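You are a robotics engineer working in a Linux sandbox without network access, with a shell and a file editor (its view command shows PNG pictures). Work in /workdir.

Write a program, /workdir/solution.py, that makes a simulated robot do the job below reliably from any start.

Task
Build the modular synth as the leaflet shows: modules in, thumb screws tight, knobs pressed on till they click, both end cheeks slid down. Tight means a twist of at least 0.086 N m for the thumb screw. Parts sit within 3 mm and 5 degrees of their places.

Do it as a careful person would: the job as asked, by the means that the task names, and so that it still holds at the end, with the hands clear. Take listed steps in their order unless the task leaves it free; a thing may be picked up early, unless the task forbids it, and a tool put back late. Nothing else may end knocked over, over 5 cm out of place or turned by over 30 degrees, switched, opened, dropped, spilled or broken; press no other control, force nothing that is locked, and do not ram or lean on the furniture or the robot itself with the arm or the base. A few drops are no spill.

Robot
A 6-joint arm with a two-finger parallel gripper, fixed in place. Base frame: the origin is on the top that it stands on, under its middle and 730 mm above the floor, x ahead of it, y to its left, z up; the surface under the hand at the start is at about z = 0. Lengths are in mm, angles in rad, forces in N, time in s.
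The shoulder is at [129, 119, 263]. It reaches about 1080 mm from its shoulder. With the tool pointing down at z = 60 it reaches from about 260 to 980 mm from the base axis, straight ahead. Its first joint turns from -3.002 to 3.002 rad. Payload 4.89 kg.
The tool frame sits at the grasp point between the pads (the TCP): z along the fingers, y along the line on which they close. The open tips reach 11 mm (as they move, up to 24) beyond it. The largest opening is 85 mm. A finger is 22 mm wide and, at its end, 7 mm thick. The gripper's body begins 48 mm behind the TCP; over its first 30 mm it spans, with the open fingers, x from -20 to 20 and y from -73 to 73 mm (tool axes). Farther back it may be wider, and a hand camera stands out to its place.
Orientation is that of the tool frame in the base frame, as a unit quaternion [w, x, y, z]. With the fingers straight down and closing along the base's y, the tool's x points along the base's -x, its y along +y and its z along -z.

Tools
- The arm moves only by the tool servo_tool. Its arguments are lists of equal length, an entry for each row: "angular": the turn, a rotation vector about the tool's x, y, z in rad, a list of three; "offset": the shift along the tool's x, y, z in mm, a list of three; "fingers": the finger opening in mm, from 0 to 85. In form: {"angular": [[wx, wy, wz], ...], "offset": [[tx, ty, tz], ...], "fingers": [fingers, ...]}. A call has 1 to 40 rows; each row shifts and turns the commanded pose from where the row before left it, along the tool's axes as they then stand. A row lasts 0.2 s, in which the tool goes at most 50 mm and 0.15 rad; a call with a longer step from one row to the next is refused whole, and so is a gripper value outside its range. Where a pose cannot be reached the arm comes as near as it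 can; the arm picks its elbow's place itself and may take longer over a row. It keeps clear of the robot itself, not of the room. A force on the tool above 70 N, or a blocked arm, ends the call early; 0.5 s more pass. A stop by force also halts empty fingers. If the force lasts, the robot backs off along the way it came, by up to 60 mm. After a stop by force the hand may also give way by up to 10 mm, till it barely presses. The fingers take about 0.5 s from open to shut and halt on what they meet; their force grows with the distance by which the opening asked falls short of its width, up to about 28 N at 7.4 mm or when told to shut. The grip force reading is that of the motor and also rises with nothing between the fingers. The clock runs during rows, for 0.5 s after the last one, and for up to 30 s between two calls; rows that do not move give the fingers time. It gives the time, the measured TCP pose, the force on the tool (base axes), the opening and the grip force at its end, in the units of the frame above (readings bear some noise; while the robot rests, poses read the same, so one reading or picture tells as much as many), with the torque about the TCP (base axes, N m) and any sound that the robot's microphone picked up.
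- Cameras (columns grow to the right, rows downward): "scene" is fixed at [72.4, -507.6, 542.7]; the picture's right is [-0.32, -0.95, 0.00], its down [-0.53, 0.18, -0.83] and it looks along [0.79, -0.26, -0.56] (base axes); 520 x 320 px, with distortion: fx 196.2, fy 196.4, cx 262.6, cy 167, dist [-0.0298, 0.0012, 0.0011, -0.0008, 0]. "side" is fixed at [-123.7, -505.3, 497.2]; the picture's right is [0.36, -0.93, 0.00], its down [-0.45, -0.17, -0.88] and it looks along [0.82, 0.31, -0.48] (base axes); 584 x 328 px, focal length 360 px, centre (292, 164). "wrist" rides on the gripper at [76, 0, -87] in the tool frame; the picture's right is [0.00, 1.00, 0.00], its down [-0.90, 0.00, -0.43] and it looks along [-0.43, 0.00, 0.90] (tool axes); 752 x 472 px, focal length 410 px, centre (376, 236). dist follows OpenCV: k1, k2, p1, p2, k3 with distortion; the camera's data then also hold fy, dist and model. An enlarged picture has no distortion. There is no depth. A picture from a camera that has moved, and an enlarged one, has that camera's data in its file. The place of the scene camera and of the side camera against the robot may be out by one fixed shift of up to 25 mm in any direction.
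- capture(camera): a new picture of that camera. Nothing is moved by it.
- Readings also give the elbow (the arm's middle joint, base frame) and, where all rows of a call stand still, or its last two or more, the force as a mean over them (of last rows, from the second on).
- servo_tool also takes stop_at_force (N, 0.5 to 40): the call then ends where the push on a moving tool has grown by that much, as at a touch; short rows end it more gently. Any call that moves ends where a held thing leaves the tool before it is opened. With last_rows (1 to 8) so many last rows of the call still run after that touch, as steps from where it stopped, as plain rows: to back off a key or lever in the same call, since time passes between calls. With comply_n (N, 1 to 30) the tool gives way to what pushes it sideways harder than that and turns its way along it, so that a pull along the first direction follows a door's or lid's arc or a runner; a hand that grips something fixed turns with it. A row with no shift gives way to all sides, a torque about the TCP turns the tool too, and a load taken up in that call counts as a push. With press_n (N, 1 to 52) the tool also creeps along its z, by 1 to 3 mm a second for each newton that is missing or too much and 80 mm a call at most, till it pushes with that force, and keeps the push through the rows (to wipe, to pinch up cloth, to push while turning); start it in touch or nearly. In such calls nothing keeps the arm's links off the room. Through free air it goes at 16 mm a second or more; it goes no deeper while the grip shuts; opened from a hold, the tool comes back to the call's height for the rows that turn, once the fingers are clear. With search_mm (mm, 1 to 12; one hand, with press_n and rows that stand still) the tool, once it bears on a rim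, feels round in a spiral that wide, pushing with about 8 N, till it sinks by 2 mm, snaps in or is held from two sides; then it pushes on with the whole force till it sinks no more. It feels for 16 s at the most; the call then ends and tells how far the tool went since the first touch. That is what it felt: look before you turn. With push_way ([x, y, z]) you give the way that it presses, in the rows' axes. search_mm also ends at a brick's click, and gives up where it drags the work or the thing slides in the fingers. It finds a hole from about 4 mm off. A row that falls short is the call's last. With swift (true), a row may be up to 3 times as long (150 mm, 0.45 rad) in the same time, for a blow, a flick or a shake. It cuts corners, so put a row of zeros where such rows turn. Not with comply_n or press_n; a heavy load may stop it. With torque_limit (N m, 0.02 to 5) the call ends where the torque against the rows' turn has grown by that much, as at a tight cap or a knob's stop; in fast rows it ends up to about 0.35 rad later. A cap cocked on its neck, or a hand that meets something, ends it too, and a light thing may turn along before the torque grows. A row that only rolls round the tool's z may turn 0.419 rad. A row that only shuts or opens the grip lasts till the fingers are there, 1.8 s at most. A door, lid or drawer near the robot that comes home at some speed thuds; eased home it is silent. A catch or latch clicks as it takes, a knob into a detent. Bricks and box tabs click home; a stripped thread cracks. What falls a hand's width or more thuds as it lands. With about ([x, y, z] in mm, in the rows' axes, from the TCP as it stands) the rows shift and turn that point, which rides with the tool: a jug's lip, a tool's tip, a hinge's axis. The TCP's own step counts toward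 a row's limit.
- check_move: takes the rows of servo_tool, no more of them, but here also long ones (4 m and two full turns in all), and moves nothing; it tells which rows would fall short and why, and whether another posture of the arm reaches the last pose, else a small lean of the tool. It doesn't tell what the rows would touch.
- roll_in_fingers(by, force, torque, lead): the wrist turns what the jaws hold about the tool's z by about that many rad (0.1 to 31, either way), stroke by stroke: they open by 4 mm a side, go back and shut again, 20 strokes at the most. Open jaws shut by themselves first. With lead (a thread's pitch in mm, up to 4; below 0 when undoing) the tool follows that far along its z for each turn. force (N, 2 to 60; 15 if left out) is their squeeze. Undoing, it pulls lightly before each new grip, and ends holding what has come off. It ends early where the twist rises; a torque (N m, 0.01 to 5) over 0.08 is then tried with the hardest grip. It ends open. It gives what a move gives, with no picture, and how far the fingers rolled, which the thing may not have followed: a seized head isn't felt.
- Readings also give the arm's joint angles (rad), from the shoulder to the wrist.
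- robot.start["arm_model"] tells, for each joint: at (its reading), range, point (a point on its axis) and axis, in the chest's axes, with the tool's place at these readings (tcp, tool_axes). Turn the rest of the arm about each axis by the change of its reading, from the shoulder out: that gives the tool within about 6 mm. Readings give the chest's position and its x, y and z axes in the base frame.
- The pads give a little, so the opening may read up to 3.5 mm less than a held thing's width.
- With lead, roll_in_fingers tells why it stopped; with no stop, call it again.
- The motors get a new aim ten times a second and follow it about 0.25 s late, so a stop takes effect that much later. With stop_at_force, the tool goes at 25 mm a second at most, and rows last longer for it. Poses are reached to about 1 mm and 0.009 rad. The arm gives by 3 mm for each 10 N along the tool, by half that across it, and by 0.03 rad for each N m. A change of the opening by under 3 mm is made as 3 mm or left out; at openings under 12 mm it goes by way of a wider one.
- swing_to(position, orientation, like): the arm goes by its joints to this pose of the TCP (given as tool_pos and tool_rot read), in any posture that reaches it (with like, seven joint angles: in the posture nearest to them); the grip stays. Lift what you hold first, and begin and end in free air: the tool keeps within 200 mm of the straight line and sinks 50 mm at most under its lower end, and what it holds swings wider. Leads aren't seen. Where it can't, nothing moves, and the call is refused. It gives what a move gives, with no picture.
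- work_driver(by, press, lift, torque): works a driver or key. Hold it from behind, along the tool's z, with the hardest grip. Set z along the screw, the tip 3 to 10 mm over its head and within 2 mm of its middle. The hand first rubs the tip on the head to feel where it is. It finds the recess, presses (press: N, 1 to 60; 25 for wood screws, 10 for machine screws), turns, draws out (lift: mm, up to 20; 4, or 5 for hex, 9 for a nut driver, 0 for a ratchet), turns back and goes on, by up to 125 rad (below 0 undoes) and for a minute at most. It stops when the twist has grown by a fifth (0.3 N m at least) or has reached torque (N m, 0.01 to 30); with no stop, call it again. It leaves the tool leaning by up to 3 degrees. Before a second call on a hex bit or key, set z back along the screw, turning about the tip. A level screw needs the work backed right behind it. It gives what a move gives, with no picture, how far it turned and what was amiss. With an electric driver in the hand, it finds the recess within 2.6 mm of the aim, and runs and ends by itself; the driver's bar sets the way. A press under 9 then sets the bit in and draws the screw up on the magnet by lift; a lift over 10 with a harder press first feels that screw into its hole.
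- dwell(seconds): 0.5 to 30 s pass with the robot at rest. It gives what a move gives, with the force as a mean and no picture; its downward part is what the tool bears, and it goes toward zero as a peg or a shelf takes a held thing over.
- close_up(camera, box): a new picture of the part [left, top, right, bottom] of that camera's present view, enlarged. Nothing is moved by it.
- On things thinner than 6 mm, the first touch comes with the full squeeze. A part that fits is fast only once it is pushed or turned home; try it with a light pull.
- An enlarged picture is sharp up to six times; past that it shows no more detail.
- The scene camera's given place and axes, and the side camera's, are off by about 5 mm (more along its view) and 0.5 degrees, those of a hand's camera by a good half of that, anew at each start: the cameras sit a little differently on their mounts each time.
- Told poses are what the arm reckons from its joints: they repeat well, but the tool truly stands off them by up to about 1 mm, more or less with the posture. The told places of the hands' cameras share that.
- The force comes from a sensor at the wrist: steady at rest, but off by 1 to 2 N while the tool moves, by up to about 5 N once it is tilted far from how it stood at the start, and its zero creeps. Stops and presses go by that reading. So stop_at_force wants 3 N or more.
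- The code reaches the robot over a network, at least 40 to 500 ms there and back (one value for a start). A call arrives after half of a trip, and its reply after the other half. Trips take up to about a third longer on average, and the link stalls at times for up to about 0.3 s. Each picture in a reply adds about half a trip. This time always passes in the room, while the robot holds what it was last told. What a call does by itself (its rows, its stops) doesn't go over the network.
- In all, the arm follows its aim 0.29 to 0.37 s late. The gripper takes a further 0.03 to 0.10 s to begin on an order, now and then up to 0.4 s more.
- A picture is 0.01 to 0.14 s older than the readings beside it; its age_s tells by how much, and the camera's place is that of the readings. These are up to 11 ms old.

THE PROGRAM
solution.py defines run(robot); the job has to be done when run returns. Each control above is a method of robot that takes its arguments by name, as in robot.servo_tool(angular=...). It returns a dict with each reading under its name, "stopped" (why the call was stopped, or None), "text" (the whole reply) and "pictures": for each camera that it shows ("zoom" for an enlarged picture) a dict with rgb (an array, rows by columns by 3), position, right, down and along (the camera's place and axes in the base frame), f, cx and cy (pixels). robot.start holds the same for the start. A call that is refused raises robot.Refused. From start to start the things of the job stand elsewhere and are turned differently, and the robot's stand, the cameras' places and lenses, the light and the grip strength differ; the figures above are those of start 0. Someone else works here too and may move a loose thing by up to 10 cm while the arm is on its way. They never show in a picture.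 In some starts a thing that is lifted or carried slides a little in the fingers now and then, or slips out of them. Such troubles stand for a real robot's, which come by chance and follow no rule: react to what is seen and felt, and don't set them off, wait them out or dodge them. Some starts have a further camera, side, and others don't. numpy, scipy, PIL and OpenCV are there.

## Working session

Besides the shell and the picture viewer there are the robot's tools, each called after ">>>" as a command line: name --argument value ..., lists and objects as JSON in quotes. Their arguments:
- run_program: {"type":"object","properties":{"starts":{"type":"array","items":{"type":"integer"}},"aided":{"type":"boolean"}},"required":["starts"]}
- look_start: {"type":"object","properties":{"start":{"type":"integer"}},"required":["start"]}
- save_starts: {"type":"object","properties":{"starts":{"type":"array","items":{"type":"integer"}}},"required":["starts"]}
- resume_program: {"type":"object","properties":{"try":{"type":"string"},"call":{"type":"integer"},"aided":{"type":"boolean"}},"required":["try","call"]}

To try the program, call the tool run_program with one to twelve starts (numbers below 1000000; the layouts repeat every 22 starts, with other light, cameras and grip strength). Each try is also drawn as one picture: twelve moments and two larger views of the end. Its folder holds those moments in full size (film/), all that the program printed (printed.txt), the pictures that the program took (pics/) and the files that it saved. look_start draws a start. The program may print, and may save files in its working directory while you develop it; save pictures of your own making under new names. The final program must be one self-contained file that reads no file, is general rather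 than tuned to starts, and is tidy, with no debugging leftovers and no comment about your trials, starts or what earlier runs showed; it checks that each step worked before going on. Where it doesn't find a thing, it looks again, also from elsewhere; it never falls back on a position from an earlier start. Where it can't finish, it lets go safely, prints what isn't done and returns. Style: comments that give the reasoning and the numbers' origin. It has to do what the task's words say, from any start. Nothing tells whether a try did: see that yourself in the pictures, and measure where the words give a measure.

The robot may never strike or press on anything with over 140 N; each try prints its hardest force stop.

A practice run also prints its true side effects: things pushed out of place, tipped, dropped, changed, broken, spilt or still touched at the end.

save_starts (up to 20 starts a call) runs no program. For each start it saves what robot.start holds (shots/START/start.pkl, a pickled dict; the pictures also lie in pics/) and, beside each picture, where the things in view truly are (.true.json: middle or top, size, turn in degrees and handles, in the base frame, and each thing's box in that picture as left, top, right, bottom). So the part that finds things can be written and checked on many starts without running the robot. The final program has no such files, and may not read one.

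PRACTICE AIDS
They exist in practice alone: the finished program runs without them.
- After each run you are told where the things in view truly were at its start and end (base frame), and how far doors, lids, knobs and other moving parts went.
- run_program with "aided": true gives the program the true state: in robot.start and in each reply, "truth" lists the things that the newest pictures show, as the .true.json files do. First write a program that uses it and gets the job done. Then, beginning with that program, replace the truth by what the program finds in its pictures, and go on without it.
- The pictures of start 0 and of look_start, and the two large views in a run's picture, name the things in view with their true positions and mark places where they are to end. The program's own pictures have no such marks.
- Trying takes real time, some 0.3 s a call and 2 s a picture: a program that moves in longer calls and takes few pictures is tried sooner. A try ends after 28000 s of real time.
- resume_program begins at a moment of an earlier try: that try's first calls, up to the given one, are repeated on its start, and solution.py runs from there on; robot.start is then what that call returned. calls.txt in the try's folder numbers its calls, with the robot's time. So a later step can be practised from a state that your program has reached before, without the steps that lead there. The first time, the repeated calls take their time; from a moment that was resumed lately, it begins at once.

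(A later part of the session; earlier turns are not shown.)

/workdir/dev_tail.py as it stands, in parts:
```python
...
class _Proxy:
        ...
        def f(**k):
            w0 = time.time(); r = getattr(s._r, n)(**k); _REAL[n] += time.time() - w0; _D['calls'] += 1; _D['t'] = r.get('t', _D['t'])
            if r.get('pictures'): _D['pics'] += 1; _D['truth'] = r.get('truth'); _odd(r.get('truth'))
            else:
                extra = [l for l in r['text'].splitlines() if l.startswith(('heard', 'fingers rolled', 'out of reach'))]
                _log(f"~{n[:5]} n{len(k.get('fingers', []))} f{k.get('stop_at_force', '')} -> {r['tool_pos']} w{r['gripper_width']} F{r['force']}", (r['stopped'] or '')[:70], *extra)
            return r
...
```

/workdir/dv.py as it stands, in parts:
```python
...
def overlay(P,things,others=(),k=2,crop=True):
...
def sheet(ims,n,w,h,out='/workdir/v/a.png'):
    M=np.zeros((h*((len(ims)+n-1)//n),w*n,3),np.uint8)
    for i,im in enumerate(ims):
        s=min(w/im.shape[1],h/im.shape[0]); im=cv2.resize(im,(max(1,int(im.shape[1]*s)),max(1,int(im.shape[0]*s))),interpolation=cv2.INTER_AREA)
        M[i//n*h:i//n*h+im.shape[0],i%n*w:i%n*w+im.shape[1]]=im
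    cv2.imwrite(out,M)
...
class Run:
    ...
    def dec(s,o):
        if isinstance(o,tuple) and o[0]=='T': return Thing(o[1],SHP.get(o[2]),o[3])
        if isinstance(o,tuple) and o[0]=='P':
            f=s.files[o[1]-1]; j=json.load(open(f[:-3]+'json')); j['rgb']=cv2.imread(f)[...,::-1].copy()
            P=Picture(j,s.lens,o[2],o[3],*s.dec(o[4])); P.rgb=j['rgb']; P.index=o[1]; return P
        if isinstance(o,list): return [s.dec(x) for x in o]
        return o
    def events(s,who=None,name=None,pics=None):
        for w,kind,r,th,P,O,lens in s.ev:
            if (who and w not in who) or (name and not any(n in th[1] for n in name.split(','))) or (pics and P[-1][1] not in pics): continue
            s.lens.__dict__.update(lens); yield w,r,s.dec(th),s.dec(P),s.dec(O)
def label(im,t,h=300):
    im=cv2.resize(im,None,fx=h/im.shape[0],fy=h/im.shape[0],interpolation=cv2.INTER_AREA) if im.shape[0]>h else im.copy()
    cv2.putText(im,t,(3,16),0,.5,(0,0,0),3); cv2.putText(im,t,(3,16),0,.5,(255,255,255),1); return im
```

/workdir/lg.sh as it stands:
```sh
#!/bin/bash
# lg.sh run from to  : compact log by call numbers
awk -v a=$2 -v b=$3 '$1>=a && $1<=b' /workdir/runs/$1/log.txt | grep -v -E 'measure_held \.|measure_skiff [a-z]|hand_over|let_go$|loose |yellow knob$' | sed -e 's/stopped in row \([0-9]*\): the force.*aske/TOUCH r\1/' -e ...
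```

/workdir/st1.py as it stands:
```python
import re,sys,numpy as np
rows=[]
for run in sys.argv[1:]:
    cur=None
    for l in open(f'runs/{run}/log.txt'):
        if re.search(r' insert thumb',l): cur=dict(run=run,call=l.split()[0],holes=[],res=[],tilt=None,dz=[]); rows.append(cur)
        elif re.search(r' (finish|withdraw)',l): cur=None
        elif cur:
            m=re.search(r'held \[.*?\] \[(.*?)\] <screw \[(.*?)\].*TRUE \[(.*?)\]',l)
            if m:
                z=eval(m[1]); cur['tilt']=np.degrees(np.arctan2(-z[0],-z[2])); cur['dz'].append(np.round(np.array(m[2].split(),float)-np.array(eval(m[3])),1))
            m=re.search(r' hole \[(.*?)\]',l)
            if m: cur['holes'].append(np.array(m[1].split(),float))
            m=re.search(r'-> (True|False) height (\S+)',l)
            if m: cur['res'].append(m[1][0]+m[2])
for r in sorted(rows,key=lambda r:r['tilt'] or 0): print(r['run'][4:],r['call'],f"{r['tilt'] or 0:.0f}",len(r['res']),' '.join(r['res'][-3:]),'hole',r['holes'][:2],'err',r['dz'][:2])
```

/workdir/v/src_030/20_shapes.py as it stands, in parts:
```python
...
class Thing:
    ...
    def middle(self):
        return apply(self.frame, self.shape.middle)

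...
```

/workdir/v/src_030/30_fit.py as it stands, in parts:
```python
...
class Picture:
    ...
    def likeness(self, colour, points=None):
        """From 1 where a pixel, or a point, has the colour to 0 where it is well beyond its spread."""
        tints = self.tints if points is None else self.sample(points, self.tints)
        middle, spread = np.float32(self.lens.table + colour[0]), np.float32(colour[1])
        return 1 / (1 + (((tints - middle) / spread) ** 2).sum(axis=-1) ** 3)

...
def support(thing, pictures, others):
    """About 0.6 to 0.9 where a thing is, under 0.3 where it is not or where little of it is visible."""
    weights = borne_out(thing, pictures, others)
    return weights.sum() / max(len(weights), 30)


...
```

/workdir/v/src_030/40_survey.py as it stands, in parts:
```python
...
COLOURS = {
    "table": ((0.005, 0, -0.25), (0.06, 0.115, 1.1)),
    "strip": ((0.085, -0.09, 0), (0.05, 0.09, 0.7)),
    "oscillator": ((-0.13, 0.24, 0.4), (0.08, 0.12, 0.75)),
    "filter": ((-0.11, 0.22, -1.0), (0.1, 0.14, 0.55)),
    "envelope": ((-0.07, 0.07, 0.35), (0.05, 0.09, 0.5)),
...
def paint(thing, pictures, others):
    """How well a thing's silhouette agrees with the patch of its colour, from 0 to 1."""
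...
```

View /workdir/runs/030_start74/film.png

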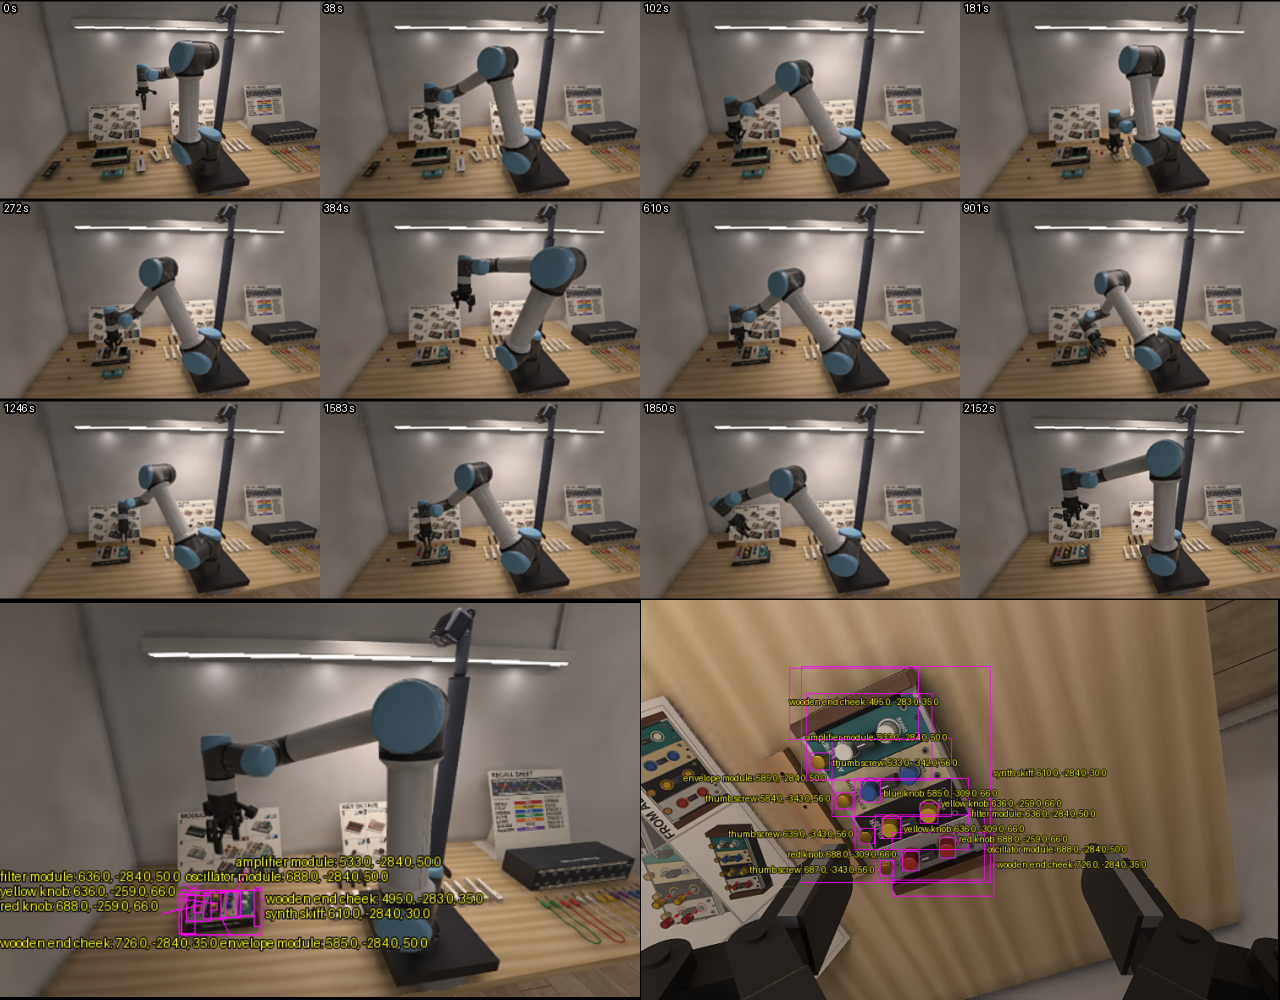

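```bash
cd /workdir && ./lg.sh 030_start69 225 262 190; echo; ./py st1.py $(ls runs | grep ^030) 2>&1 | tail -40
```

```text
 225 p73 791 ~servo n3 f -> [890.0, -164.9, 25.2] w16.1 F[-1.6, 0.2, 0.1] 
 226 p73 793 ~servo n9 f -> [889.5, -165.6, 107.0] w16.1 F[-2.3, 0.3, -1.2] 
 226 p73 793 insert thumb screw of the envelope
 227 p73 798 ~servo n19 f -> [649.9, -146.4, 126.2] w16.1 F[-1.3, 1.4, 0.0] 
 228 p74 798 fit_held 0.74 moved 2.0 1.5deg
 228 p74 798 held [ 3.8 0.8 35. ] [-0.608, 0.001, -0.794] <screw [ 665.9 -154.6 107.6] yaw -29.5 z[0.02, -0.01, 1.0]> TRUE [664.0, -155.0, 108.0] yaw -80.0 tilt 1
 228 p74 798 refit thumb screw of the envelope .
 228 p74 798 support 0.63 in refit
 228 p74 798 skiff <skiff [ 612.8 -114. 26.4] yaw -104.4> seat <screw [ 663.4 -153.2 56.4] yaw -104.4>
 228 p74 798 thread thumb screw of the envelope .
 229 p74 800 ~servo n5 f8.0 -> [645.1, -151.9, 89.5] w16.1 F[-0.9, 2.0, 0.6] 
 230 p74 802 ~servo n9 f4.0 -> [645.3, -151.4, 83.4] w16.1 F[-0.9, 1.6, 1.2] TOUCH r7
 230 p74 802 measure_hole thumb screw of the envelope
 231 p75 802 fit_held 0.78 moved 1.4 0.6deg
 231 p75 802 held [ 4.4 0.4 33.9] [-0.617, -0.0, -0.787] <screw [ 660.6 -159.5 65.8] yaw -29.6> TRUE [660.0, -160.0, 66.0] yaw -80.0 tilt 1
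 231 p75 802 hole [ 0.4 -0.7 -0.6]
 232 p75 804 ~servo n4 f -> [648.7, -146.2, 86.5] w16.1 F[-1.7, 1.0, 0.1] 
 233 p75 806 ~servo n7 f6.0 -> [648.1, -145.9, 79.6] w16.1 F[-3.0, 2.2, 4.7] 
 234 p75 808 ~servo n4 f -> [648.1, -146.0, 86.5] w16.1 F[-1.6, 1.0, 0.0] 
 234 p75 808 -> False height 12.6
 234 p75 808 thread thumb screw of the envelope .
 235 p75 809 ~servo n2 f8.0 -> [645.6, -152.0, 88.2] w16.1 F[-1.8, 1.6, 0.3] 
 236 p75 810 ~servo n9 f4.0 -> [645.8, -152.2, 83.4] w16.1 F[-1.8, 1.8, 1.7] TOUCH r6
 236 p75 810 measure_hole thumb screw of the envelope
 237 p76 810 fit_held 0.74 moved 0.5 0.2deg
 237 p76 810 held [ 4.5 0.8 33.5] [-0.62, 0.001, -0.785] <screw [ 661.1 -160. 66.1] yaw -29.5> TRUE [661.0, -161.0, 66.0] yaw -80.0 tilt 1
 237 p76 810 hole [ 0.3 -0. -0.3]
 238 p76 812 ~servo n4 f -> [647.9, -145.7, 86.3] w16.1 F[-1.5, 0.8, -0.5] 
 239 p76 814 ~servo n7 f6.0 -> [647.9, -145.2, 79.7] w16.1 F[-1.6, 1.8, 1.5] TOUCH r7
 240 p76 816 ~servo n4 f -> [647.8, -145.4, 88.4] w16.1 F[-1.5, 1.2, -0.4] 
 240 p76 816 -> False height 14.8
 240 p76 816 thread thumb screw of the envelope .
 241 p76 817 ~servo n2 f8.0 -> [646.4, -152.4, 88.3] w16.1 F[-1.1, 2.5, 0.5] 
 242 p76 818 ~servo n9 f4.0 -> [646.5, -152.1, 83.3] w16.1 F[-2.1, 1.1, 1.4] TOUCH r6
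 242 p76 818 measure_hole thumb screw of the envelope
 243 p77 818 fit_held 0.76 moved 0.3 0.1deg
 243 p77 818 held [ 4.6 0.5 33.6] [-0.619, -0.001, -0.785] <screw [ 661.8 -160.1 66. ] yaw -29.5> TRUE [662.0, -161.0, 66.0] yaw -80.0 tilt 1
 243 p77 818 hole [ 0.4 -0.3 -0.4]
 244 p77 820 ~servo n4 f -> [649.2, -146.7, 86.2] w16.1 F[-1.4, 2.0, 0.1] 
 245 p77 822 ~servo n7 f6.0 -> [648.8, -146.6, 83.3] w16.1 F[-1.9, 1.4, 1.0] TOUCH r6
 246 p77 823 ~servo n3 f -> [649.3, -146.6, 88.2] w16.1 F[-1.5, 1.6, -0.1] 
 246 p77 823 -> False height 14.5
 246 p77 823 thread thumb screw of the envelope .
 247 p77 824 ~servo n2 f8.0 -> [646.6, -151.2, 88.0] w16.1 F[-1.4, 2.0, -0.1] 
 248 p77 826 ~servo n10 f4.0 -> [646.6, -151.3, 83.4] w16.1 F[-1.1, 2.4, 1.5] TOUCH r7
 248 p77 826 measure_hole thumb screw of the envelope
 249 p78 826 fit_held 0.75 moved 0.4 0.0deg
 249 p78 826 held [ 4.8 0.7 33.3] [-0.619, -0.001, -0.785] <screw [ 661.5 -159.1 66.2] yaw -29.6> TRUE [661.0, -160.0, 66.0] yaw -80.0 tilt 1
 249 p78 826 hole [ 0.3 -0. -0.2]
 250 p78 828 ~servo n4 f -> [647.5, -144.9, 86.2] w16.1 F[-1.3, 1.5, 0.2] 
 251 p78 830 ~servo n7 f6.0 -> [647.5, -144.9, 79.8] w16.1 F[-1.8, 1.6, 5.1] 
 252 p78 832 ~servo n4 f -> [647.7, -145.2, 86.6] w16.1 F[-1.4, 1.9, -0.2] 
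 252 p78 832 -> False height 12.9
 252 p78 832 thread thumb screw of the envelope .
 253 p78 833 ~servo n2 f8.0 -> [646.6, -151.7, 87.6] w16.1 F[-1.3, 1.3, -0.2] 
 254 p78 834 ~servo n9 f4.0 -> [646.5, -151.8, 83.4] w16.1 F[-1.7, 2.1, 1.4] TOUCH r6
 254 p78 834 measure_hole thumb screw of the envelope
 255 p79 834 fit_held 0.78 moved 0.2 0.1deg
 255 p79 834 held [ 4.7 0.6 33.5] [-0.619, -0.002, -0.786] <screw [ 661.6 -159.7 66.1] yaw -29.6> TRUE [661.0, -160.0, 66.0] yaw -80.0 tilt 1
 255 p79 834 hole [ 0.3 -0.3 -0.4]
 256 p79 836 ~servo n4 f -> [647.6, -146.5, 86.4] w16.1 F[-1.7, 1.5, 0.8] 
 257 p79 838 ~servo n7 f6.0 -> [647.9, -146.0, 79.8] w16.1 F[-1.2, 1.6, 1.0] TOUCH r7
 258 p79 840 ~servo n4 f -> [647.7, -145.7, 88.3] w16.1 F[-2.0, 2.9, 0.2] 
 258 p79 840 -> False height 14.6
 258 p79 840 thread thumb screw of the envelope .
 259 p79 841 ~servo n2 f8.0 -> [646.5, -151.4, 88.2] w16.1 F[-1.8, 2.0, 0.2] 
 260 p79 842 ~servo n9 f4.0 -> [646.7, -152.2, 83.3] w16.1 F[-1.4, 2.1, 1.3] TOUCH r6
 260 p79 842 measure_hole thumb screw of the envelope
 261 p80 842 fit_held 0.74 moved 0.5 0.0deg
 261 p80 842 held [ 5. 0.7 33.1] [-0.619, -0.002, -0.786] <screw [ 661.5 -159.9 66.2] yaw -29.5> TRUE [662.0, -161.0, 66.0] yaw -80.0 tilt 1
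 261 p80 842 hole [ 0.1 0.1 -0.2]
 262 p80 844 ~servo n4 f -> [648.8, -144.6, 86.5] w16.1 F[-1.5, 0.8, 0.7] 

start71 235 36 1 T3.9 hole [array([ 0.2, -0.2, -0.3])] err [array([ 0.1,  0.1, -0.7]), array([-0.3,  0.5, -0.4])]
start72 173 36 1 T4.2 hole [array([ 0.1, -0.5, -0.4])] err [array([0. , 0.4, 0.5]), array([-0.5,  0.6,  0.2])]
start76 291 36 1 T4.5 hole [array([-0. ,  1.1, -0.7])] err [array([-1.1,  1.3, -1.1]), array([-0.4,  1.2, -0.6])]
start70 149 36 1 T4.7 hole [array([ 0. , -0.3, -0.5])] err [array([-0.2,  0.3, -0.4]), array([ 0.5, -0.3, -0.5])]
start73 120 36 1 T3.9 hole [array([-0.2,  1.1, -0.4])] err [array([-0.9,  0.7, -0.2]), array([-1. ,  1.6,  0.1])]
start71 132 36 1 T5.7 hole [array([ 0. ,  0.5, -0.1])] err [array([-0.1,  0.3,  0.1]), array([-0.5,  1.2, -0.2])]
start72 290 37 1 T3.9 hole [array([-0.1, -0.3, -0.2])] err [array([-0.6,  0. ,  0.8]), array([-0.3,  0.2,  0.4])]
start78 121 37 1 T3.1 hole [array([ 0.4,  1.3, -0.9])] err [array([-0.4,  0.5, -0.4]), array([-0.8,  0.1, -0.6])]
start74 277 37 1 T4.5 hole [array([-0.1,  0.5, -0.5])] err [array([ 0.3,  0.4, -1.4]), array([ 0.7,  0.5, -1.3])]
start76 252 37 1 T4.9 hole [array([ 0.2,  0.2, -0.5])] err [array([-0.2,  0.3, -0.8]), array([ 0. ,  0. , -0.4])]
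start78 188 37 1 T3.8 hole [array([-0.3,  1.2, -0.7])] err [array([-0.2,  0. , -0.8]), array([-1.2,  0.2, -0.4])]
start69 368 37 2 F14.3 T4.3 hole [array([-0.7, -0.7, -0.5]), array([-0.4, -0. , -0.7])] err [array([-0.1,  0.4, -0.8]), array([ 0.7,  0.6, -0.1])]
start70 121 37 1 T3.8 hole [array([-0.1, -0.1, -0.3])] err [array([ 0.4,  0.3, -0.7]), array([ 0.1, -0.4, -0.4])]
start74 306 37 1 T4.2 hole [array([-0.2,  0. , -0.2])] err [array([ 1. ,  0. , -0.8]), array([ 0.5,  0.6, -1. ])]
start75 203 37 1 T4.0 hole [array([-0.4, -0.3, -0.2])] err [array([ 1. ,  0.3, -0.8]), array([0.8, 0.5, 0.1])]
start77 163 37 1 T4.3 hole [array([-0.4, -1.4,  0.2])] err [array([0. , 0.5, 0. ]), array([-0.7, -0.9,  0.2])]
start78 293 37 1 T3.3 hole [array([ 0.1,  0.6, -0.7])] err [array([-0.5, -0.7, -0.6]), array([-0.2, -0.4, -0.4])]
start80 312 37 2 F15.0 T5.2 hole [array([ 0.3, -1.1, -0.1]), array([-0.1, -0.9,  0.1])] err [array([ 0.5, -0.8, -0.6]), array([ 0.3, -1.2, -0.1])]
start77 228 37 1 T4.5 hole [array([-0.8, -1.6,  0.3])] err [array([-0.8,  0.8,  0.2]), array([-1.2, -1. ,  0.3])]
start77 266 37 1 T4.4 hole [array([-0. , -0.7,  0. ])] err [array([-0.8,  0. ,  0.4]), array([-0.4,  0.1,  0.1])]
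start79 121 37 1 T3.2 hole [array([ 0.6,  0.2, -0.9])] err [array([ 0.2, -0.8, -0.1]), array([-0.6, -1.2, -0.2])]
start75 241 37 1 T4.2 hole [array([ 0.3,  0.3, -0. ])] err [array([0.6, 0.2, 0.1]), array([1.7, 0.6, 0.2])]
start80 132 37 1 T5.0 hole [array([-0.2, -0.4,  0.2])] err [array([-0.2, -0.6,  0.1]), array([-0.1,  0.4,  0.2])]
start70 187 37 1 T4.0 hole [array([-0.3, -0.8, -0.3])] err [array([-0.1,  0.1, -0.3]), array([-0.1, -0.8, -0.3])]
start79 192 37 1 T4.0 hole [array([-0.6,  0.5, -0.3])] err [array([-0.9, -1.8,  0.8]), array([-1.9, -1.5,  0.4])]
start72 251 37 1 T4.2 hole [array([-0.5, -1.6,  0.1])] err [array([ 0. , -1.6,  0.7]), array([-0.8, -0.9,  0.6])]
start69 159 38 1 T5.5 hole [array([ 0.4, -0.5, -0.4])] err [array([ 2.1,  0.4, -0.3]), array([0.8, 0.4, 0. ])]
start69 121 38 1 T4.6 hole [array([ 1.1, -0.3, -0.5])] err [array([ 1.9,  0.4, -0.7]), array([ 2.2,  0. , -0.1])]
start75 159 38 2 F14.3 T5.4 hole [array([-0.3,  0. , -0.3]), array([-0.3, -0.3, -0. ])] err [array([ 0.8,  0.5, -0.5]), array([-0.1,  1.9,  0. ])]
start79 159 38 2 F14.1 T3.7 hole [array([ 1.9,  0. , -1.1]), array([ 1.4,  0.1, -0.6])] err [array([ 1.1, -1.7, -0.7]), array([ 1. , -2.1, -0.4])]
start69 226 38 12 F14.7 F14.9 F14.4 hole [array([ 0.4, -0.7, -0.6]), array([ 0.3, -0. , -0.3])] err [array([ 1.9,  0.4, -0.4]), array([ 0.6,  0.5, -0.2])]
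start74 203 43 2 F14.9 T3.8 hole [array([-0.3, -0.1, -0.3]), array([-0.3, -0.2, -0.1])] err [array([ 1.2, -0.4, -1.1]), array([ 0.6, -0.3, -1. ])]
start80 159 45 4 F15.4 F14.9 T5.9 hole [array([-0.4,  0.2, -0.1]), array([-0.5,  0.3,  0.1])] err [array([-0.4, -0.4,  0.2]), array([-0.3,  0.2, -0.1])]
start71 197 45 1 T4.4 hole [array([ 0.4,  0.4, -0.2])] err [array([-0.5, -0.4, -0.9]), array([ 0.3,  0.5, -0.3])]
start76 370 46 1 T3.7 hole [array([ 0.7,  0.5, -0.5])] err [array([-0.8,  0.7, -0.9]), array([-0.9, -0.2, -0.5])]
start73 148 46 1 T5.3 hole [array([-1.5,  0.7,  0. ])] err [array([ 0. , -0.3,  0.1]), array([-1.4, -0.1,  0.4])]
start73 216 46 4 F14.7 F15.0 T5.1 hole [array([-0.9,  0.2,  0.3]), array([-0.9, -0.6,  0.1])] err [array([-0.9, -0.1,  0. ]), array([-1.2,  0.7,  0.6])]
start74 165 46 1 T3.8 hole [array([-0.6,  0.1, -0.5])] err [array([ 0.8,  0.6, -1.1]), array([ 1.4,  0.8, -1.3])]
start73 272 46 4 F15.7 F15.6 T5.5 hole [array([-0.1,  0.2,  0.2]), array([-0.1, -0.2,  0.2])] err [array([-0.9,  0.1,  0.1]), array([-0.7,  0.6,  0.5])]
start80 204 46 7 F14.9 F14.6 T5.3 hole [array([-0.5, -0.4,  0. ]), array([-0.1, -0.5,  0.2])] err [array([0.4, 0.1, 0.2]), array([-0.9, -0.3,  0. ])]
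```

```bash
cd /workdir && ./lg.sh 030_start74 498 530 330 | grep -v '~servo' | head -50; echo; ./lg.sh 030_start78 515 548 330 | grep -v '~servo' | head -40
```

```text
 498 p158 1857 best_of 0.07 white knob
 498 p158 1857 best_of 0.11 white knob
 498 p158 1857 best_of 0.09 white knob
 498 p158 1857 best_of 0.09 white knob
 498 p158 1857 best_of 0.12 white knob
 498 p158 1857 best_of 0.10 white knob
 500 p159 1860 -> False <clutter [ 123.4 -505.1 9.3] yaw -5.1 z[1.0, -0.09, 0.0]> 
 500 p159 1860 inspect <white knob [ 238. -333.3 9.3] yaw -1.4 z[1.0, -0.02, 0.0]>
 502 p160 1863 best_of 0.05 white knob
 502 p160 1863 best_of 0.06 white knob
 502 p160 1863 best_of 0.05 white knob
 502 p160 1863 best_of 0.04 white knob
 502 p160 1863 best_of 0.05 white knob
 502 p160 1863 best_of 0.04 white knob
 504 p161 1865 -> False <clutter [ 238. -333.3 9.3] yaw -1.4 z[1.0, -0.02, 0.0]> 
 504 p161 1865 !!! Lost no white knob was found that the hand can get at
 504 p161 1865 withdraw
 505 p161 1870 survey
 525 p171 1902 support 0.76 in survey
 525 p171 1902 lens [-2.4 4.2 -4.5] skiff <skiff [ 611.2 -283.9 25.2] yaw 179.8> far 1042.0 leaflet [ 611.6 -497. ]
 525 p171 1902 fetch front white knob
 525 p171 1902 inspect <white knob [ 543.4 -462.9 8.5] yaw 0.0>
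 527 p172 1920 best_of 0.59 white knob
 527 p172 1920 best_of 0.41 white knob
 527 p172 1920 best_of 0.47 white knob
 527 p172 1920 best_of 0.59 white knob
 527 p172 1920 best_of 0.40 white knob
 527 p172 1920 best_of 0.47 white knob
 527 p172 1920 either_end 0.59 <white knob [ 543.1 -462.8 8.5] yaw 0.0> stage 0
 527 p172 1920 -> True <white knob [ 543.1 -462.8 8.5] yaw 0.0> 
 527 p172 1920 take <white knob [ 543.1 -462.8 8.5] yaw 0.0> grasp(tilt 0 w19 o35 askew False)
 529 p173 1925 merit 0.65 in take

 515 p161 1914 best_of 0.05 white knob
 515 p161 1914 best_of 0.11 white knob
 515 p161 1914 best_of 0.08 white knob
 515 p161 1914 best_of 0.13 white knob
 515 p161 1914 best_of 0.20 white knob
 515 p161 1914 best_of 0.13 white knob
 517 p162 1917 -> False <clutter [ 176.8 -159.6 9.3] yaw -91.5 z[-0.03, -1.0, 0.0]> 
 517 p162 1917 inspect <white knob [ 185.1 -282.3 8.5] yaw 0.0>
 519 p163 1920 best_of 0.07 white knob
 519 p163 1920 best_of 0.08 white knob
 519 p163 1920 best_of 0.07 white knob
 519 p163 1920 best_of 0.03 white knob
 519 p163 1920 best_of 0.04 white knob
 519 p163 1920 best_of 0.01 white knob
 521 p164 1922 -> False <clutter [ 185.1 -282.3 8.5] yaw 0.0> 
 521 p164 1922 !!! Lost no white knob was found that the hand can get at
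 521 p164 1922 withdraw
 522 p164 1926 survey
 542 p174 1959 support 0.79 in survey
 542 p174 1959 lens [ 2.4 -2.6 0.4] skiff <skiff [ 567.3 -247.5 26.2] yaw -178.6> far 992.0 leaflet [ 559.6 -446.4]
 542 p174 1959 fetch front white knob
 542 p174 1959 inspect <white knob [ 336.6 -240.4 8.5] yaw 0.0>
 544 p175 1975 best_of 0.65 white knob
 544 p175 1975 best_of 0.26 white knob
 544 p175 1975 best_of 0.49 white knob
 544 p175 1975 best_of 0.65 white knob
 544 p175 1975 best_of 0.32 white knob
 544 p175 1975 best_of 0.49 white knob
 544 p175 1975 either_end 0.65 <white knob [ 337.1 -240.2 8.5] yaw 0.0> stage 0
 544 p175 1975 -> True <white knob [ 337.1 -240.2 8.5] yaw 0.0> 
 544 p175 1975 take <white knob [ 337.1 -240.2 8.5] yaw 0.0> grasp(tilt 0 w19 o35 askew False)
 546 p176 1980 merit 0.65 in take
```

```bash
cd /workdir && cat > st3.py <<'EOF'
import re,sys,glob,numpy as np
rows=[]
for d in sys.argv[1:]:
    L=open(d+'/log.txt').read().splitlines()
    for i,l in enumerate(L):
        if re.search(r' thread thumb',l):
            j=i+1; sv=[]; res=None
            while j<len(L):
                m=re.search(r'~servo n\d+ f([\d.]*) -> \[([^\]]*)\] w[\d.]+ F\[([^\]]*)\] ?(.*)',L[j])
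                if m: sv.append((m[1],np.array(eval(m[2])),np.array(eval(m[3])),m[4]))
                if '-> True' in L[j] or '-> False' in L[j]: res='True' in L[j]; break
                if '!!!' in L[j]: break
                j+=1
            a=[s for s in sv if s[0]=='4.0']; b=[s for s in sv if s[0]=='6.0']; c=[s for s in sv if s[0]=='']
            if res is None or not a or not b: continue
            rows.append((a[0][1][2]-b[0][1][2],bool(b[0][3]),b[0][2][2]-c[0][2][2],np.hypot(*(b[0][2]-c[0][2])[:2]),res,d[-11:],L[i].split()[0]))
rows.sort()
for r in rows:
    if r[0]>1: print(f"{r[0]:.1f} touch={int(r[1])} dFz {r[2]:.1f} lat {r[3]:.1f} {r[4]} {r[5]} {r[6]}")
print(len(rows),sum(r[0]<=1 for r in rows))
EOF
./py st3.py runs/030_start* runs/029_start* | awk '{printf "%s | ", $0; if (NR%2==0) print ""}'
```

```text
1.1 touch=1 dFz 0.0 lat 0.5 False 029_start61 199 | 1.1 touch=1 dFz -0.1 lat 0.1 False 030_start73 286 | 
1.4 touch=1 dFz 0.9 lat 0.8 False 030_start69 370 | 1.8 touch=1 dFz 1.3 lat 0.3 False 029_start65 139 | 
1.8 touch=1 dFz 1.9 lat 0.3 False 029_start61 491 | 1.9 touch=1 dFz 1.8 lat 0.8 False 029_start57 150 | 
1.9 touch=1 dFz 1.6 lat 1.1 False 029_start58 285 | 2.0 touch=1 dFz 0.6 lat 0.3 False 029_start57 168 | 
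2.0 touch=1 dFz 1.0 lat 0.3 False 029_start61 391 | 2.1 touch=1 dFz 1.5 lat 0.3 False 029_start61 485 | 
2.1 touch=1 dFz 1.6 lat 0.8 False 029_start57 174 | 2.1 touch=1 dFz 1.0 lat 0.2 False 030_start73 224 | 
2.1 touch=1 dFz 1.9 lat 0.9 False 029_start57 262 | 2.2 touch=1 dFz 1.1 lat 0.7 False 030_start80 212 | 
2.2 touch=1 dFz 1.3 lat 0.6 False 029_start61 421 | 2.2 touch=1 dFz 1.5 lat 0.8 False 030_start75 161 | 
2.5 touch=1 dFz 1.3 lat 0.4 False 030_start80 167 | 2.6 touch=1 dFz 1.3 lat 0.6 False 030_start79 161 | 
2.6 touch=1 dFz 2.1 lat 0.4 False 030_start80 206 | 2.7 touch=1 dFz 0.1 lat 0.4 False 030_start80 224 | 
2.8 touch=1 dFz -0.4 lat 1.3 False 029_start58 176 | 2.8 touch=1 dFz 1.1 lat 0.8 False 029_start65 145 | 
2.9 touch=1 dFz 0.1 lat 1.3 False 029_start57 162 | 2.9 touch=1 dFz 0.8 lat 0.9 False 030_start74 206 | 
2.9 touch=1 dFz 0.2 lat 0.6 False 029_start63 281 | 2.9 touch=1 dFz 0.3 lat 1.0 False 029_start67 226 | 
3.0 touch=1 dFz 0.1 lat 0.8 False 030_start80 314 | 3.1 touch=1 dFz -0.4 lat 0.3 False 029_start58 170 | 
3.1 touch=1 dFz 1.6 lat 0.7 False 029_start61 515 | 3.2 touch=1 dFz -0.2 lat 0.4 False 030_start73 280 | 
3.3 touch=1 dFz 0.2 lat 0.9 False 030_start73 274 | 3.3 touch=1 dFz 1.2 lat 0.8 False 029_start63 263 | 
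3.4 touch=1 dFz 0.2 lat 0.9 False 029_start57 156 | 3.4 touch=1 dFz -0.1 lat 0.9 False 029_start61 397 | 
3.5 touch=0 dFz 3.8 lat 0.1 False 029_start63 251 | 3.5 touch=0 dFz 4.8 lat 3.2 False 029_start63 257 | 
3.6 touch=0 dFz 4.9 lat 0.5 False 030_start69 246 | 3.6 touch=1 dFz 0.2 lat 0.5 False 030_start69 252 | 
3.6 touch=1 dFz 1.0 lat 0.5 False 029_start63 239 | 3.7 touch=1 dFz 2.0 lat 1.0 False 030_start69 234 | 
3.8 touch=0 dFz 4.6 lat 1.8 False 030_start69 228 | 4.1 touch=0 dFz 3.5 lat 0.5 True 029_start63 354 | 
4.1 touch=1 dFz 1.5 lat 1.5 True 030_start69 161 | 4.2 touch=1 dFz 1.9 lat 1.1 True 030_start80 179 | 
4.3 touch=0 dFz 0.3 lat 5.8 True 030_start71 134 | 4.3 touch=0 dFz 2.0 lat 0.6 True 030_start69 332 | 
4.5 touch=0 dFz 3.0 lat 0.5 True 029_start63 327 | 4.5 touch=1 dFz 0.5 lat 0.6 True 029_start58 182 | 
4.6 touch=0 dFz 0.3 lat 1.4 True 029_start59 227 | 4.6 touch=1 dFz 0.8 lat 1.7 True 030_start75 167 | 
4.7 touch=0 dFz 2.4 lat 1.4 True 030_start80 242 | 4.7 touch=0 dFz 0.3 lat 0.6 True 030_start76 254 | 
4.7 touch=0 dFz 2.7 lat 0.6 True 030_start73 150 | 4.8 touch=0 dFz 3.1 lat 0.4 True 029_start63 123 | 
4.9 touch=0 dFz -0.3 lat 1.0 True 030_start79 232 | 4.9 touch=0 dFz -0.5 lat 0.2 True 030_start76 293 | 
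4.9 touch=0 dFz 0.3 lat 0.7 True 029_start68 213 | 4.9 touch=0 dFz 0.7 lat 0.4 True 029_start61 161 | 
4.9 touch=0 dFz 1.1 lat 0.9 True 030_start74 280 | 4.9 touch=0 dFz 2.2 lat 0.9 True 030_start73 292 | 
4.9 touch=0 dFz 4.3 lat 1.8 True 029_start58 258 | 5.0 touch=0 dFz -0.1 lat 1.2 True 030_start70 151 | 
5.0 touch=0 dFz 0.0 lat 0.4 True 030_start70 227 | 5.0 touch=0 dFz 0.3 lat 0.7 True 030_start77 192 | 
5.0 touch=0 dFz 1.0 lat 0.3 True 030_start80 320 | 5.0 touch=1 dFz 1.0 lat 0.6 True 029_start58 220 | 
5.1 touch=0 dFz 2.5 lat 1.2 True 030_start69 123 | 5.1 touch=0 dFz 0.5 lat 0.5 True 030_start69 376 | 
5.3 touch=0 dFz 2.1 lat 0.6 True 030_start73 236 | 5.3 touch=1 dFz 1.4 lat 0.7 True 030_start80 134 | 
5.4 touch=0 dFz 0.4 lat 0.9 True 030_start79 167 | 5.4 touch=0 dFz 0.6 lat 2.2 True 029_start67 134 | 
5.4 touch=0 dFz 1.5 lat 0.6 True 030_start71 199 | 5.4 touch=1 dFz -1.1 lat 1.5 True 029_start57 123 | 
5.5 touch=0 dFz -1.6 lat 0.3 True 030_start78 191 | 5.5 touch=0 dFz -0.8 lat 0.6 True 030_start76 110 | 
5.5 touch=0 dFz 0.1 lat 2.0 True 029_start58 291 | 5.6 touch=0 dFz -1.7 lat 1.5 True 029_start65 265 | 
5.6 touch=0 dFz -1.4 lat 0.9 True 030_start72 176 | 5.6 touch=1 dFz 0.4 lat 0.8 True 030_start74 308 | 
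5.6 touch=0 dFz -1.1 lat 2.5 True 029_start57 224 | 5.6 touch=1 dFz 1.1 lat 0.5 True 030_start74 167 | 
5.7 touch=0 dFz -1.4 lat 1.4 True 030_start73 123 | 5.7 touch=0 dFz 0.6 lat 2.9 True 029_start57 268 | 
5.7 touch=0 dFz -1.3 lat 1.8 True 029_start67 188 | 5.7 touch=0 dFz -0.6 lat 2.1 True 029_start67 161 | 
5.7 touch=0 dFz -0.3 lat 0.4 True 029_start68 121 | 5.7 touch=0 dFz 0.3 lat 1.4 True 029_start64 177 | 
5.7 touch=0 dFz 0.4 lat 1.1 True 029_start67 232 | 5.7 touch=1 dFz 0.2 lat 0.6 True 030_start71 237 | 
5.7 touch=1 dFz 0.2 lat 1.1 True 029_start64 216 | 5.7 touch=1 dFz 0.4 lat 1.1 True 030_start78 230 | 
5.7 touch=1 dFz 0.4 lat 0.8 True 029_start61 589 | 5.7 touch=1 dFz 0.7 lat 0.6 True 030_start72 215 | 
5.7 touch=1 dFz 1.4 lat 1.4 True 029_start68 148 | 5.8 touch=0 dFz -1.2 lat 0.6 True 030_start75 123 | 
5.8 touch=0 dFz -0.6 lat 1.8 True 029_start65 227 | 5.8 touch=0 dFz -0.3 lat 0.5 True 029_start57 186 | 
5.8 touch=0 dFz -0.3 lat 1.0 True 029_start65 151 | 5.8 touch=1 dFz -1.0 lat 2.5 True 029_start63 179 | 
5.8 touch=1 dFz -0.9 lat 2.8 True 029_start59 112 | 5.8 touch=1 dFz 0.7 lat 0.0 True 029_start64 150 | 
5.8 touch=0 dFz 1.3 lat 1.5 True 030_start77 230 | 5.8 touch=0 dFz 1.6 lat 0.2 True 029_start65 189 | 
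5.8 touch=1 dFz -0.9 lat 1.2 True 030_start76 373 | 5.8 touch=1 dFz 0.3 lat 1.4 True 030_start71 172 | 
5.9 touch=1 dFz -1.3 lat 1.7 True 030_start78 296 | 5.9 touch=0 dFz 0.3 lat 0.9 True 030_start70 189 | 
5.9 touch=0 dFz 0.6 lat 1.0 True 030_start79 123 | 5.9 touch=1 dFz -2.3 lat 1.4 True 030_start77 165 | 
5.9 touch=1 dFz -0.9 lat 0.7 True 030_start75 205 | 5.9 touch=1 dFz 0.0 lat 0.2 True 030_start72 293 | 
5.9 touch=1 dFz 0.0 lat 0.2 True 029_start59 150 | 5.9 touch=1 dFz 0.1 lat 0.3 True 029_start64 112 | 
5.9 touch=1 dFz 0.2 lat 0.1 True 030_start75 243 | 5.9 touch=1 dFz 1.0 lat 0.5 True 030_start77 268 | 
6.0 touch=0 dFz 0.2 lat 2.7 True 029_start61 358 | 6.0 touch=0 dFz 0.3 lat 0.6 True 029_start59 188 | 
6.0 touch=0 dFz 0.3 lat 2.4 True 030_start79 194 | 6.0 touch=0 dFz 1.0 lat 2.1 True 029_start61 134 | 
6.0 touch=1 dFz -1.8 lat 2.3 True 030_start70 124 | 6.0 touch=1 dFz 0.3 lat 0.4 True 030_start72 254 | 
6.0 touch=1 dFz 1.7 lat 0.5 True 029_start68 175 | 6.1 touch=0 dFz 0.3 lat 1.8 True 030_start74 212 | 
6.2 touch=0 dFz -1.8 lat 0.8 True 030_start78 123 | 169 44 | 
```

```bash
cd /workdir && grep -n 'loose' runs/030_start74/log.txt | cut -c1-420; grep -n 'loose' runs/030_start78/log.txt | cut -c1-420; grep 'inspect <white' -A9 runs/030_start74/log.txt | grep -- '->  *\(True\|False\)' | cut -c1-120
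```

```text
22:  31 p15      53    loose oscillator[417, -171] white knob[800, -288] red knob[405, -305] yellow knob[252, -461] cheek[819, -444] red knob[1002, -441] blue knob[905, -305] yellow knob[771, -396] amplifier[581, -117] blue knob[465, -457] envelope[314, -246] screw[809, -331] screw[494, -175] white knob[543, -463] cheek[355, -401] screw[832, -133] screw[442, -334] filter[961, -211] white knob[122, -205]s1 white knob[
142:  95 p39     220    loose white knob[800, -288] cheek[819, -444] yellow knob[252, -461] red knob[405, -305] red knob[1002, -440] blue knob[905, -305] yellow knob[771, -396] envelope[314, -245] amplifier[581, -117] screw[832, -134] blue knob[465, -457] screw[442, -334] screw[809, -331] white knob[543, -462] cheek[355, -401] screw[494, -175] white knob[180, -334]s1 white knob[233, -333]
274: 158 p62     384    loose white knob[800, -287] red knob[405, -305] yellow knob[252, -461] red knob[1002, -441] cheek[819, -444] yellow knob[771, -396] blue knob[905, -305] white knob[543, -463] screw[494, -175] blue knob[466, -457] screw[809, -331] screw[388, -279]s1 screw[442, -334] cheek[355, -401] white knob[233, -332]s1
495: 259 p91     939    loose cheek[819, -444] red knob[405, -305] white knob[800, -288] red knob[1002, -441] yellow knob[252, -461] blue knob[905, -305] yellow knob[771, -396] blue knob[465, -457] screw[442, -334] white knob[543, -463] cheek[355, -401] screw[392, -281] white knob[123, -505]s1 white knob[238, -333]s1
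1182: 525 p171   1902    loose cheek[819, -444] white knob[543, -463] cheek[355, -401] white knob[129, -207]s1 white knob[233, -332]s1
1324: 599 p198   2079    loose cheek[366, -401]
22:  31 p15      52    loose cheek[874, -378] red knob[898, -219] white knob[951, -206] envelope[252, -217] yellow knob[903, -314] yellow knob[432, -374] oscillator[423, -39] blue knob[902, -454] red knob[200, -400] screw[566, -124] screw[721, -379] filter[903, -79] screw[784, -170] white knob[337, -241] blue knob[285, -483] screw[396, -269] amplifier[794, -274] cheek[327, -351] white knob[177, -160]s2 white knob[183
334: 170 p60     558    loose cheek[874, -378] white knob[951, -206] red knob[898, -219] yellow knob[903, -314] red knob[200, -400] yellow knob[432, -375] blue knob[902, -454] screw[784, -170] white knob[336, -240] blue knob[285, -483] screw[396, -269] cheek[327, -350] screw[725, -438] white knob[181, -281]s1
570: 275 p89    1152    loose cheek[874, -378] red knob[898, -219] yellow knob[903, -314] white knob[951, -206] yellow knob[432, -375] blue knob[902, -454] red knob[200, -399] white knob[337, -240] screw[776, -305]s1 blue knob[285, -483] cheek[327, -351] white knob[128, -283]s1 white knob[181, -283]s1
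770: 367 p117   1540    loose cheek[874, -378] white knob[951, -206] yellow knob[903, -314] yellow knob[432, -374] blue knob[902, -454] white knob[337, -241] red knob[161, -459] blue knob[285, -483] cheek[327, -351] white knob[177, -160]s1 white knob[185, -282]
1221: 542 p174   1959    loose cheek[874, -378] white knob[337, -240] cheek[327, -351] white knob[177, -161]s2 white knob[184, -282]s1
 472 p150   1796     -> True <white knob [ 800.7 -286.2    8.5] yaw 0.0> 
 496 p157   1853     -> False <clutter [ 543.  -462.9    8.5] yaw 0.0> 
 500 p159   1860     -> False <clutter [ 123.4 -505.1    9.3] yaw -5.1 z[1.0, -0.09, 0.0]> 
 504 p161   1865     -> False <clutter [ 238.  -333.3    9.3] yaw -1.4 z[1.0, -0.02, 0.0]> 
 527 p172   1920     -> True <white knob [ 543.1 -462.8    8.5] yaw 0.0> 
```

```bash
cd /workdir && ./lg.sh 030_start74 493 496 200 | grep -v '~servo' | tail -12; ./lg.sh 030_start78 510 514 200 | grep -v '~servo' | tail -22; cat > t48.py <<'EOF'
from dv import *
ims=[]
for run,pics in (('030_start74',[157,172]),('030_start78',[161,175])):
    R=Run(run)
    for pic in pics:
        ev=list(R.events(who=['inspect','either'],pics=[pic]))
        w,r,th,P,O=max(ev,key=lambda e:e[1])
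        ims.append(label(overlay(P[0],[th],O,k=1,crop=False),f'{run} {pic} m{r:.2f} sup {support(th,P,O):.2f} paint {paint(th,P,O):.2f}'))
        ims.append(cv2.resize(np.dstack([(P[0].likeness(COLOURS[th.name])*255).astype(np.uint8)]*3),(478,300)))
sheet(ims,2,478,300)
EOF
./py t48.py
```

```text
 494 p156 1850 -> -0.72 
 494 p156 1850 build front white knob
 494 p156 1850 fetch front white knob
 494 p156 1850 inspect <white knob [ 543. -462.9 8.5] yaw 0.0>
 496 p157 1853 best_of 0.31 white knob
 496 p157 1853 best_of 0.24 white knob
 496 p157 1853 best_of 0.23 white knob
 496 p157 1853 best_of 0.17 white knob
 496 p157 1853 best_of 0.13 white knob
 496 p157 1853 best_of 0.14 white knob
 496 p157 1853 -> False <clutter [ 543. -462.9 8.5] yaw 0.0> 
 496 p157 1853 inspect <white knob [ 123.4 -505.1 9.3] yaw -5.1 z[1.0, -0.09, 0.0]>
 511 p159 1908 refit rear white knob .
 511 p159 1908 support 0.71 in refit
 511 p159 1908 skiff <skiff [ 567.3 -247.5 26.2] yaw -178.6> seat <white knob [ 490.6 -274. 66.3] yaw -178.7>
 511 p159 1908 merit 0.41 in measure_seated
 511 p159 1908 -> -0.51 
 511 p159 1908 build front white knob
 511 p159 1908 fetch front white knob
 511 p159 1908 inspect <white knob [ 336.6 -240.5 8.5] yaw 0.0>
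 513 p160 1911 best_of 0.32 white knob
 513 p160 1911 best_of 0.19 white knob
 513 p160 1911 best_of 0.26 white knob
 513 p160 1911 best_of 0.15 white knob
 513 p160 1911 best_of 0.16 white knob
 513 p160 1911 best_of 0.11 white knob
 513 p160 1911 -> False <clutter [ 336.6 -240.5 8.5] yaw 0.0> 
 513 p160 1911 inspect <white knob [ 176.8 -159.6 9.3] yaw -91.5 z[-0.03, -1.0, 0.0]>
```

View /workdir/v/a.png

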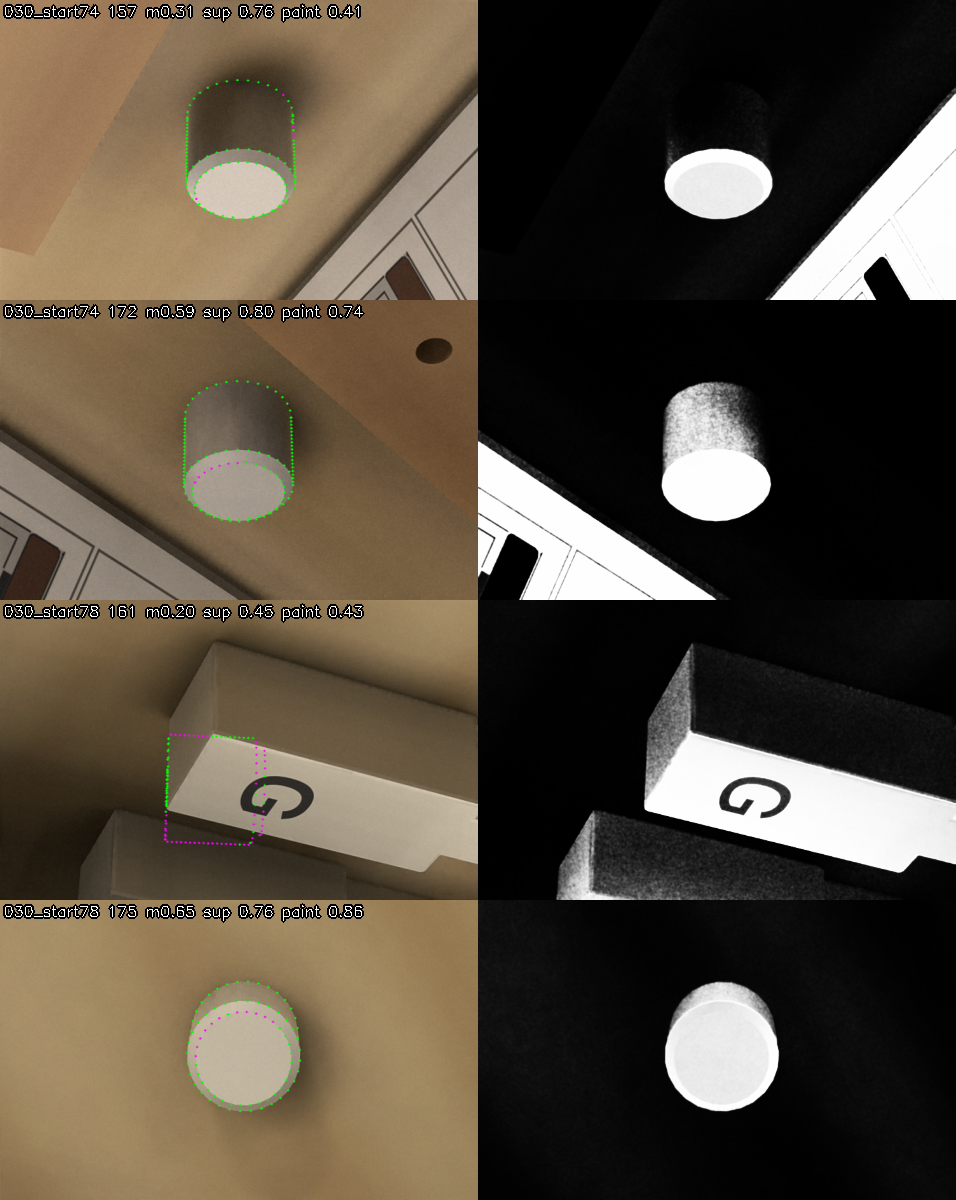

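```bash
cd /workdir && cat > t49.py <<'EOF'
from dv import *
import re
rows=[]
for run in sys.argv[1:]:
    R=Run(run); t=open(R.d+'/log.txt').read()
    acc=[np.array(m.split(),float) for m in re.findall(r'-> True <[a-z ]+\[([^\]]*)\]',t)]
    by=collections.defaultdict(list)
    for e in R.ev:
        if e[0]=='inspect' and e[3][2] in('KNOB','SCREW'): by[e[4][-1][1]].append(e)
    for pic,es in by.items():
        e=max(es,key=lambda e:e[2])
        if e[2]>0.45: continue
        R.lens.__dict__.update(e[6]); th,P,O=R.dec(e[3]),R.dec(e[4]),R.dec(e[5])
        real=any(np.linalg.norm(a-th.middle)<6 for a in acc)
        rows.append((e[2],support(th,P,O),th.name,real,run[-11:],pic,th.middle.round()))
for r in sorted(rows,key=lambda r:r[0]):
    if r[0]>.12: print(f"{r[0]:.2f} sup {r[1]:.2f}",*r[2:])
EOF
./py t49.py runs/030_start* runs/029_start* runs/027_start* 2>&1 | tail -70
```

```text
0.12 sup 0.39 white knob False 030_start74 158 [ 124. -503.    9.]
0.13 sup 0.37 red knob False 027_start45 95 [  40. -250.    9.]
0.15 sup 0.33 red knob False 027_start45 97 [  48. -298.    9.]
0.20 sup 0.45 white knob False 030_start78 161 [ 164. -161.    9.]
0.26 sup 0.44 red knob False 027_start45 93 [ 104. -261.    9.]
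0.31 sup 0.76 white knob True 030_start74 157 [ 544. -463.    8.]
0.32 sup 0.80 white knob True 030_start78 160 [ 336. -240.    8.]
0.37 sup 0.62 screw True 030_start74 80 [ 391. -276.    8.]
0.39 sup 0.51 screw True 029_start61 106 [ 403. -191.    8.]
0.42 sup 0.78 screw True 030_start76 85 [ 542. -398.    8.]
0.45 sup 0.78 screw True 030_start74 70 [ 808. -331.    8.]
```

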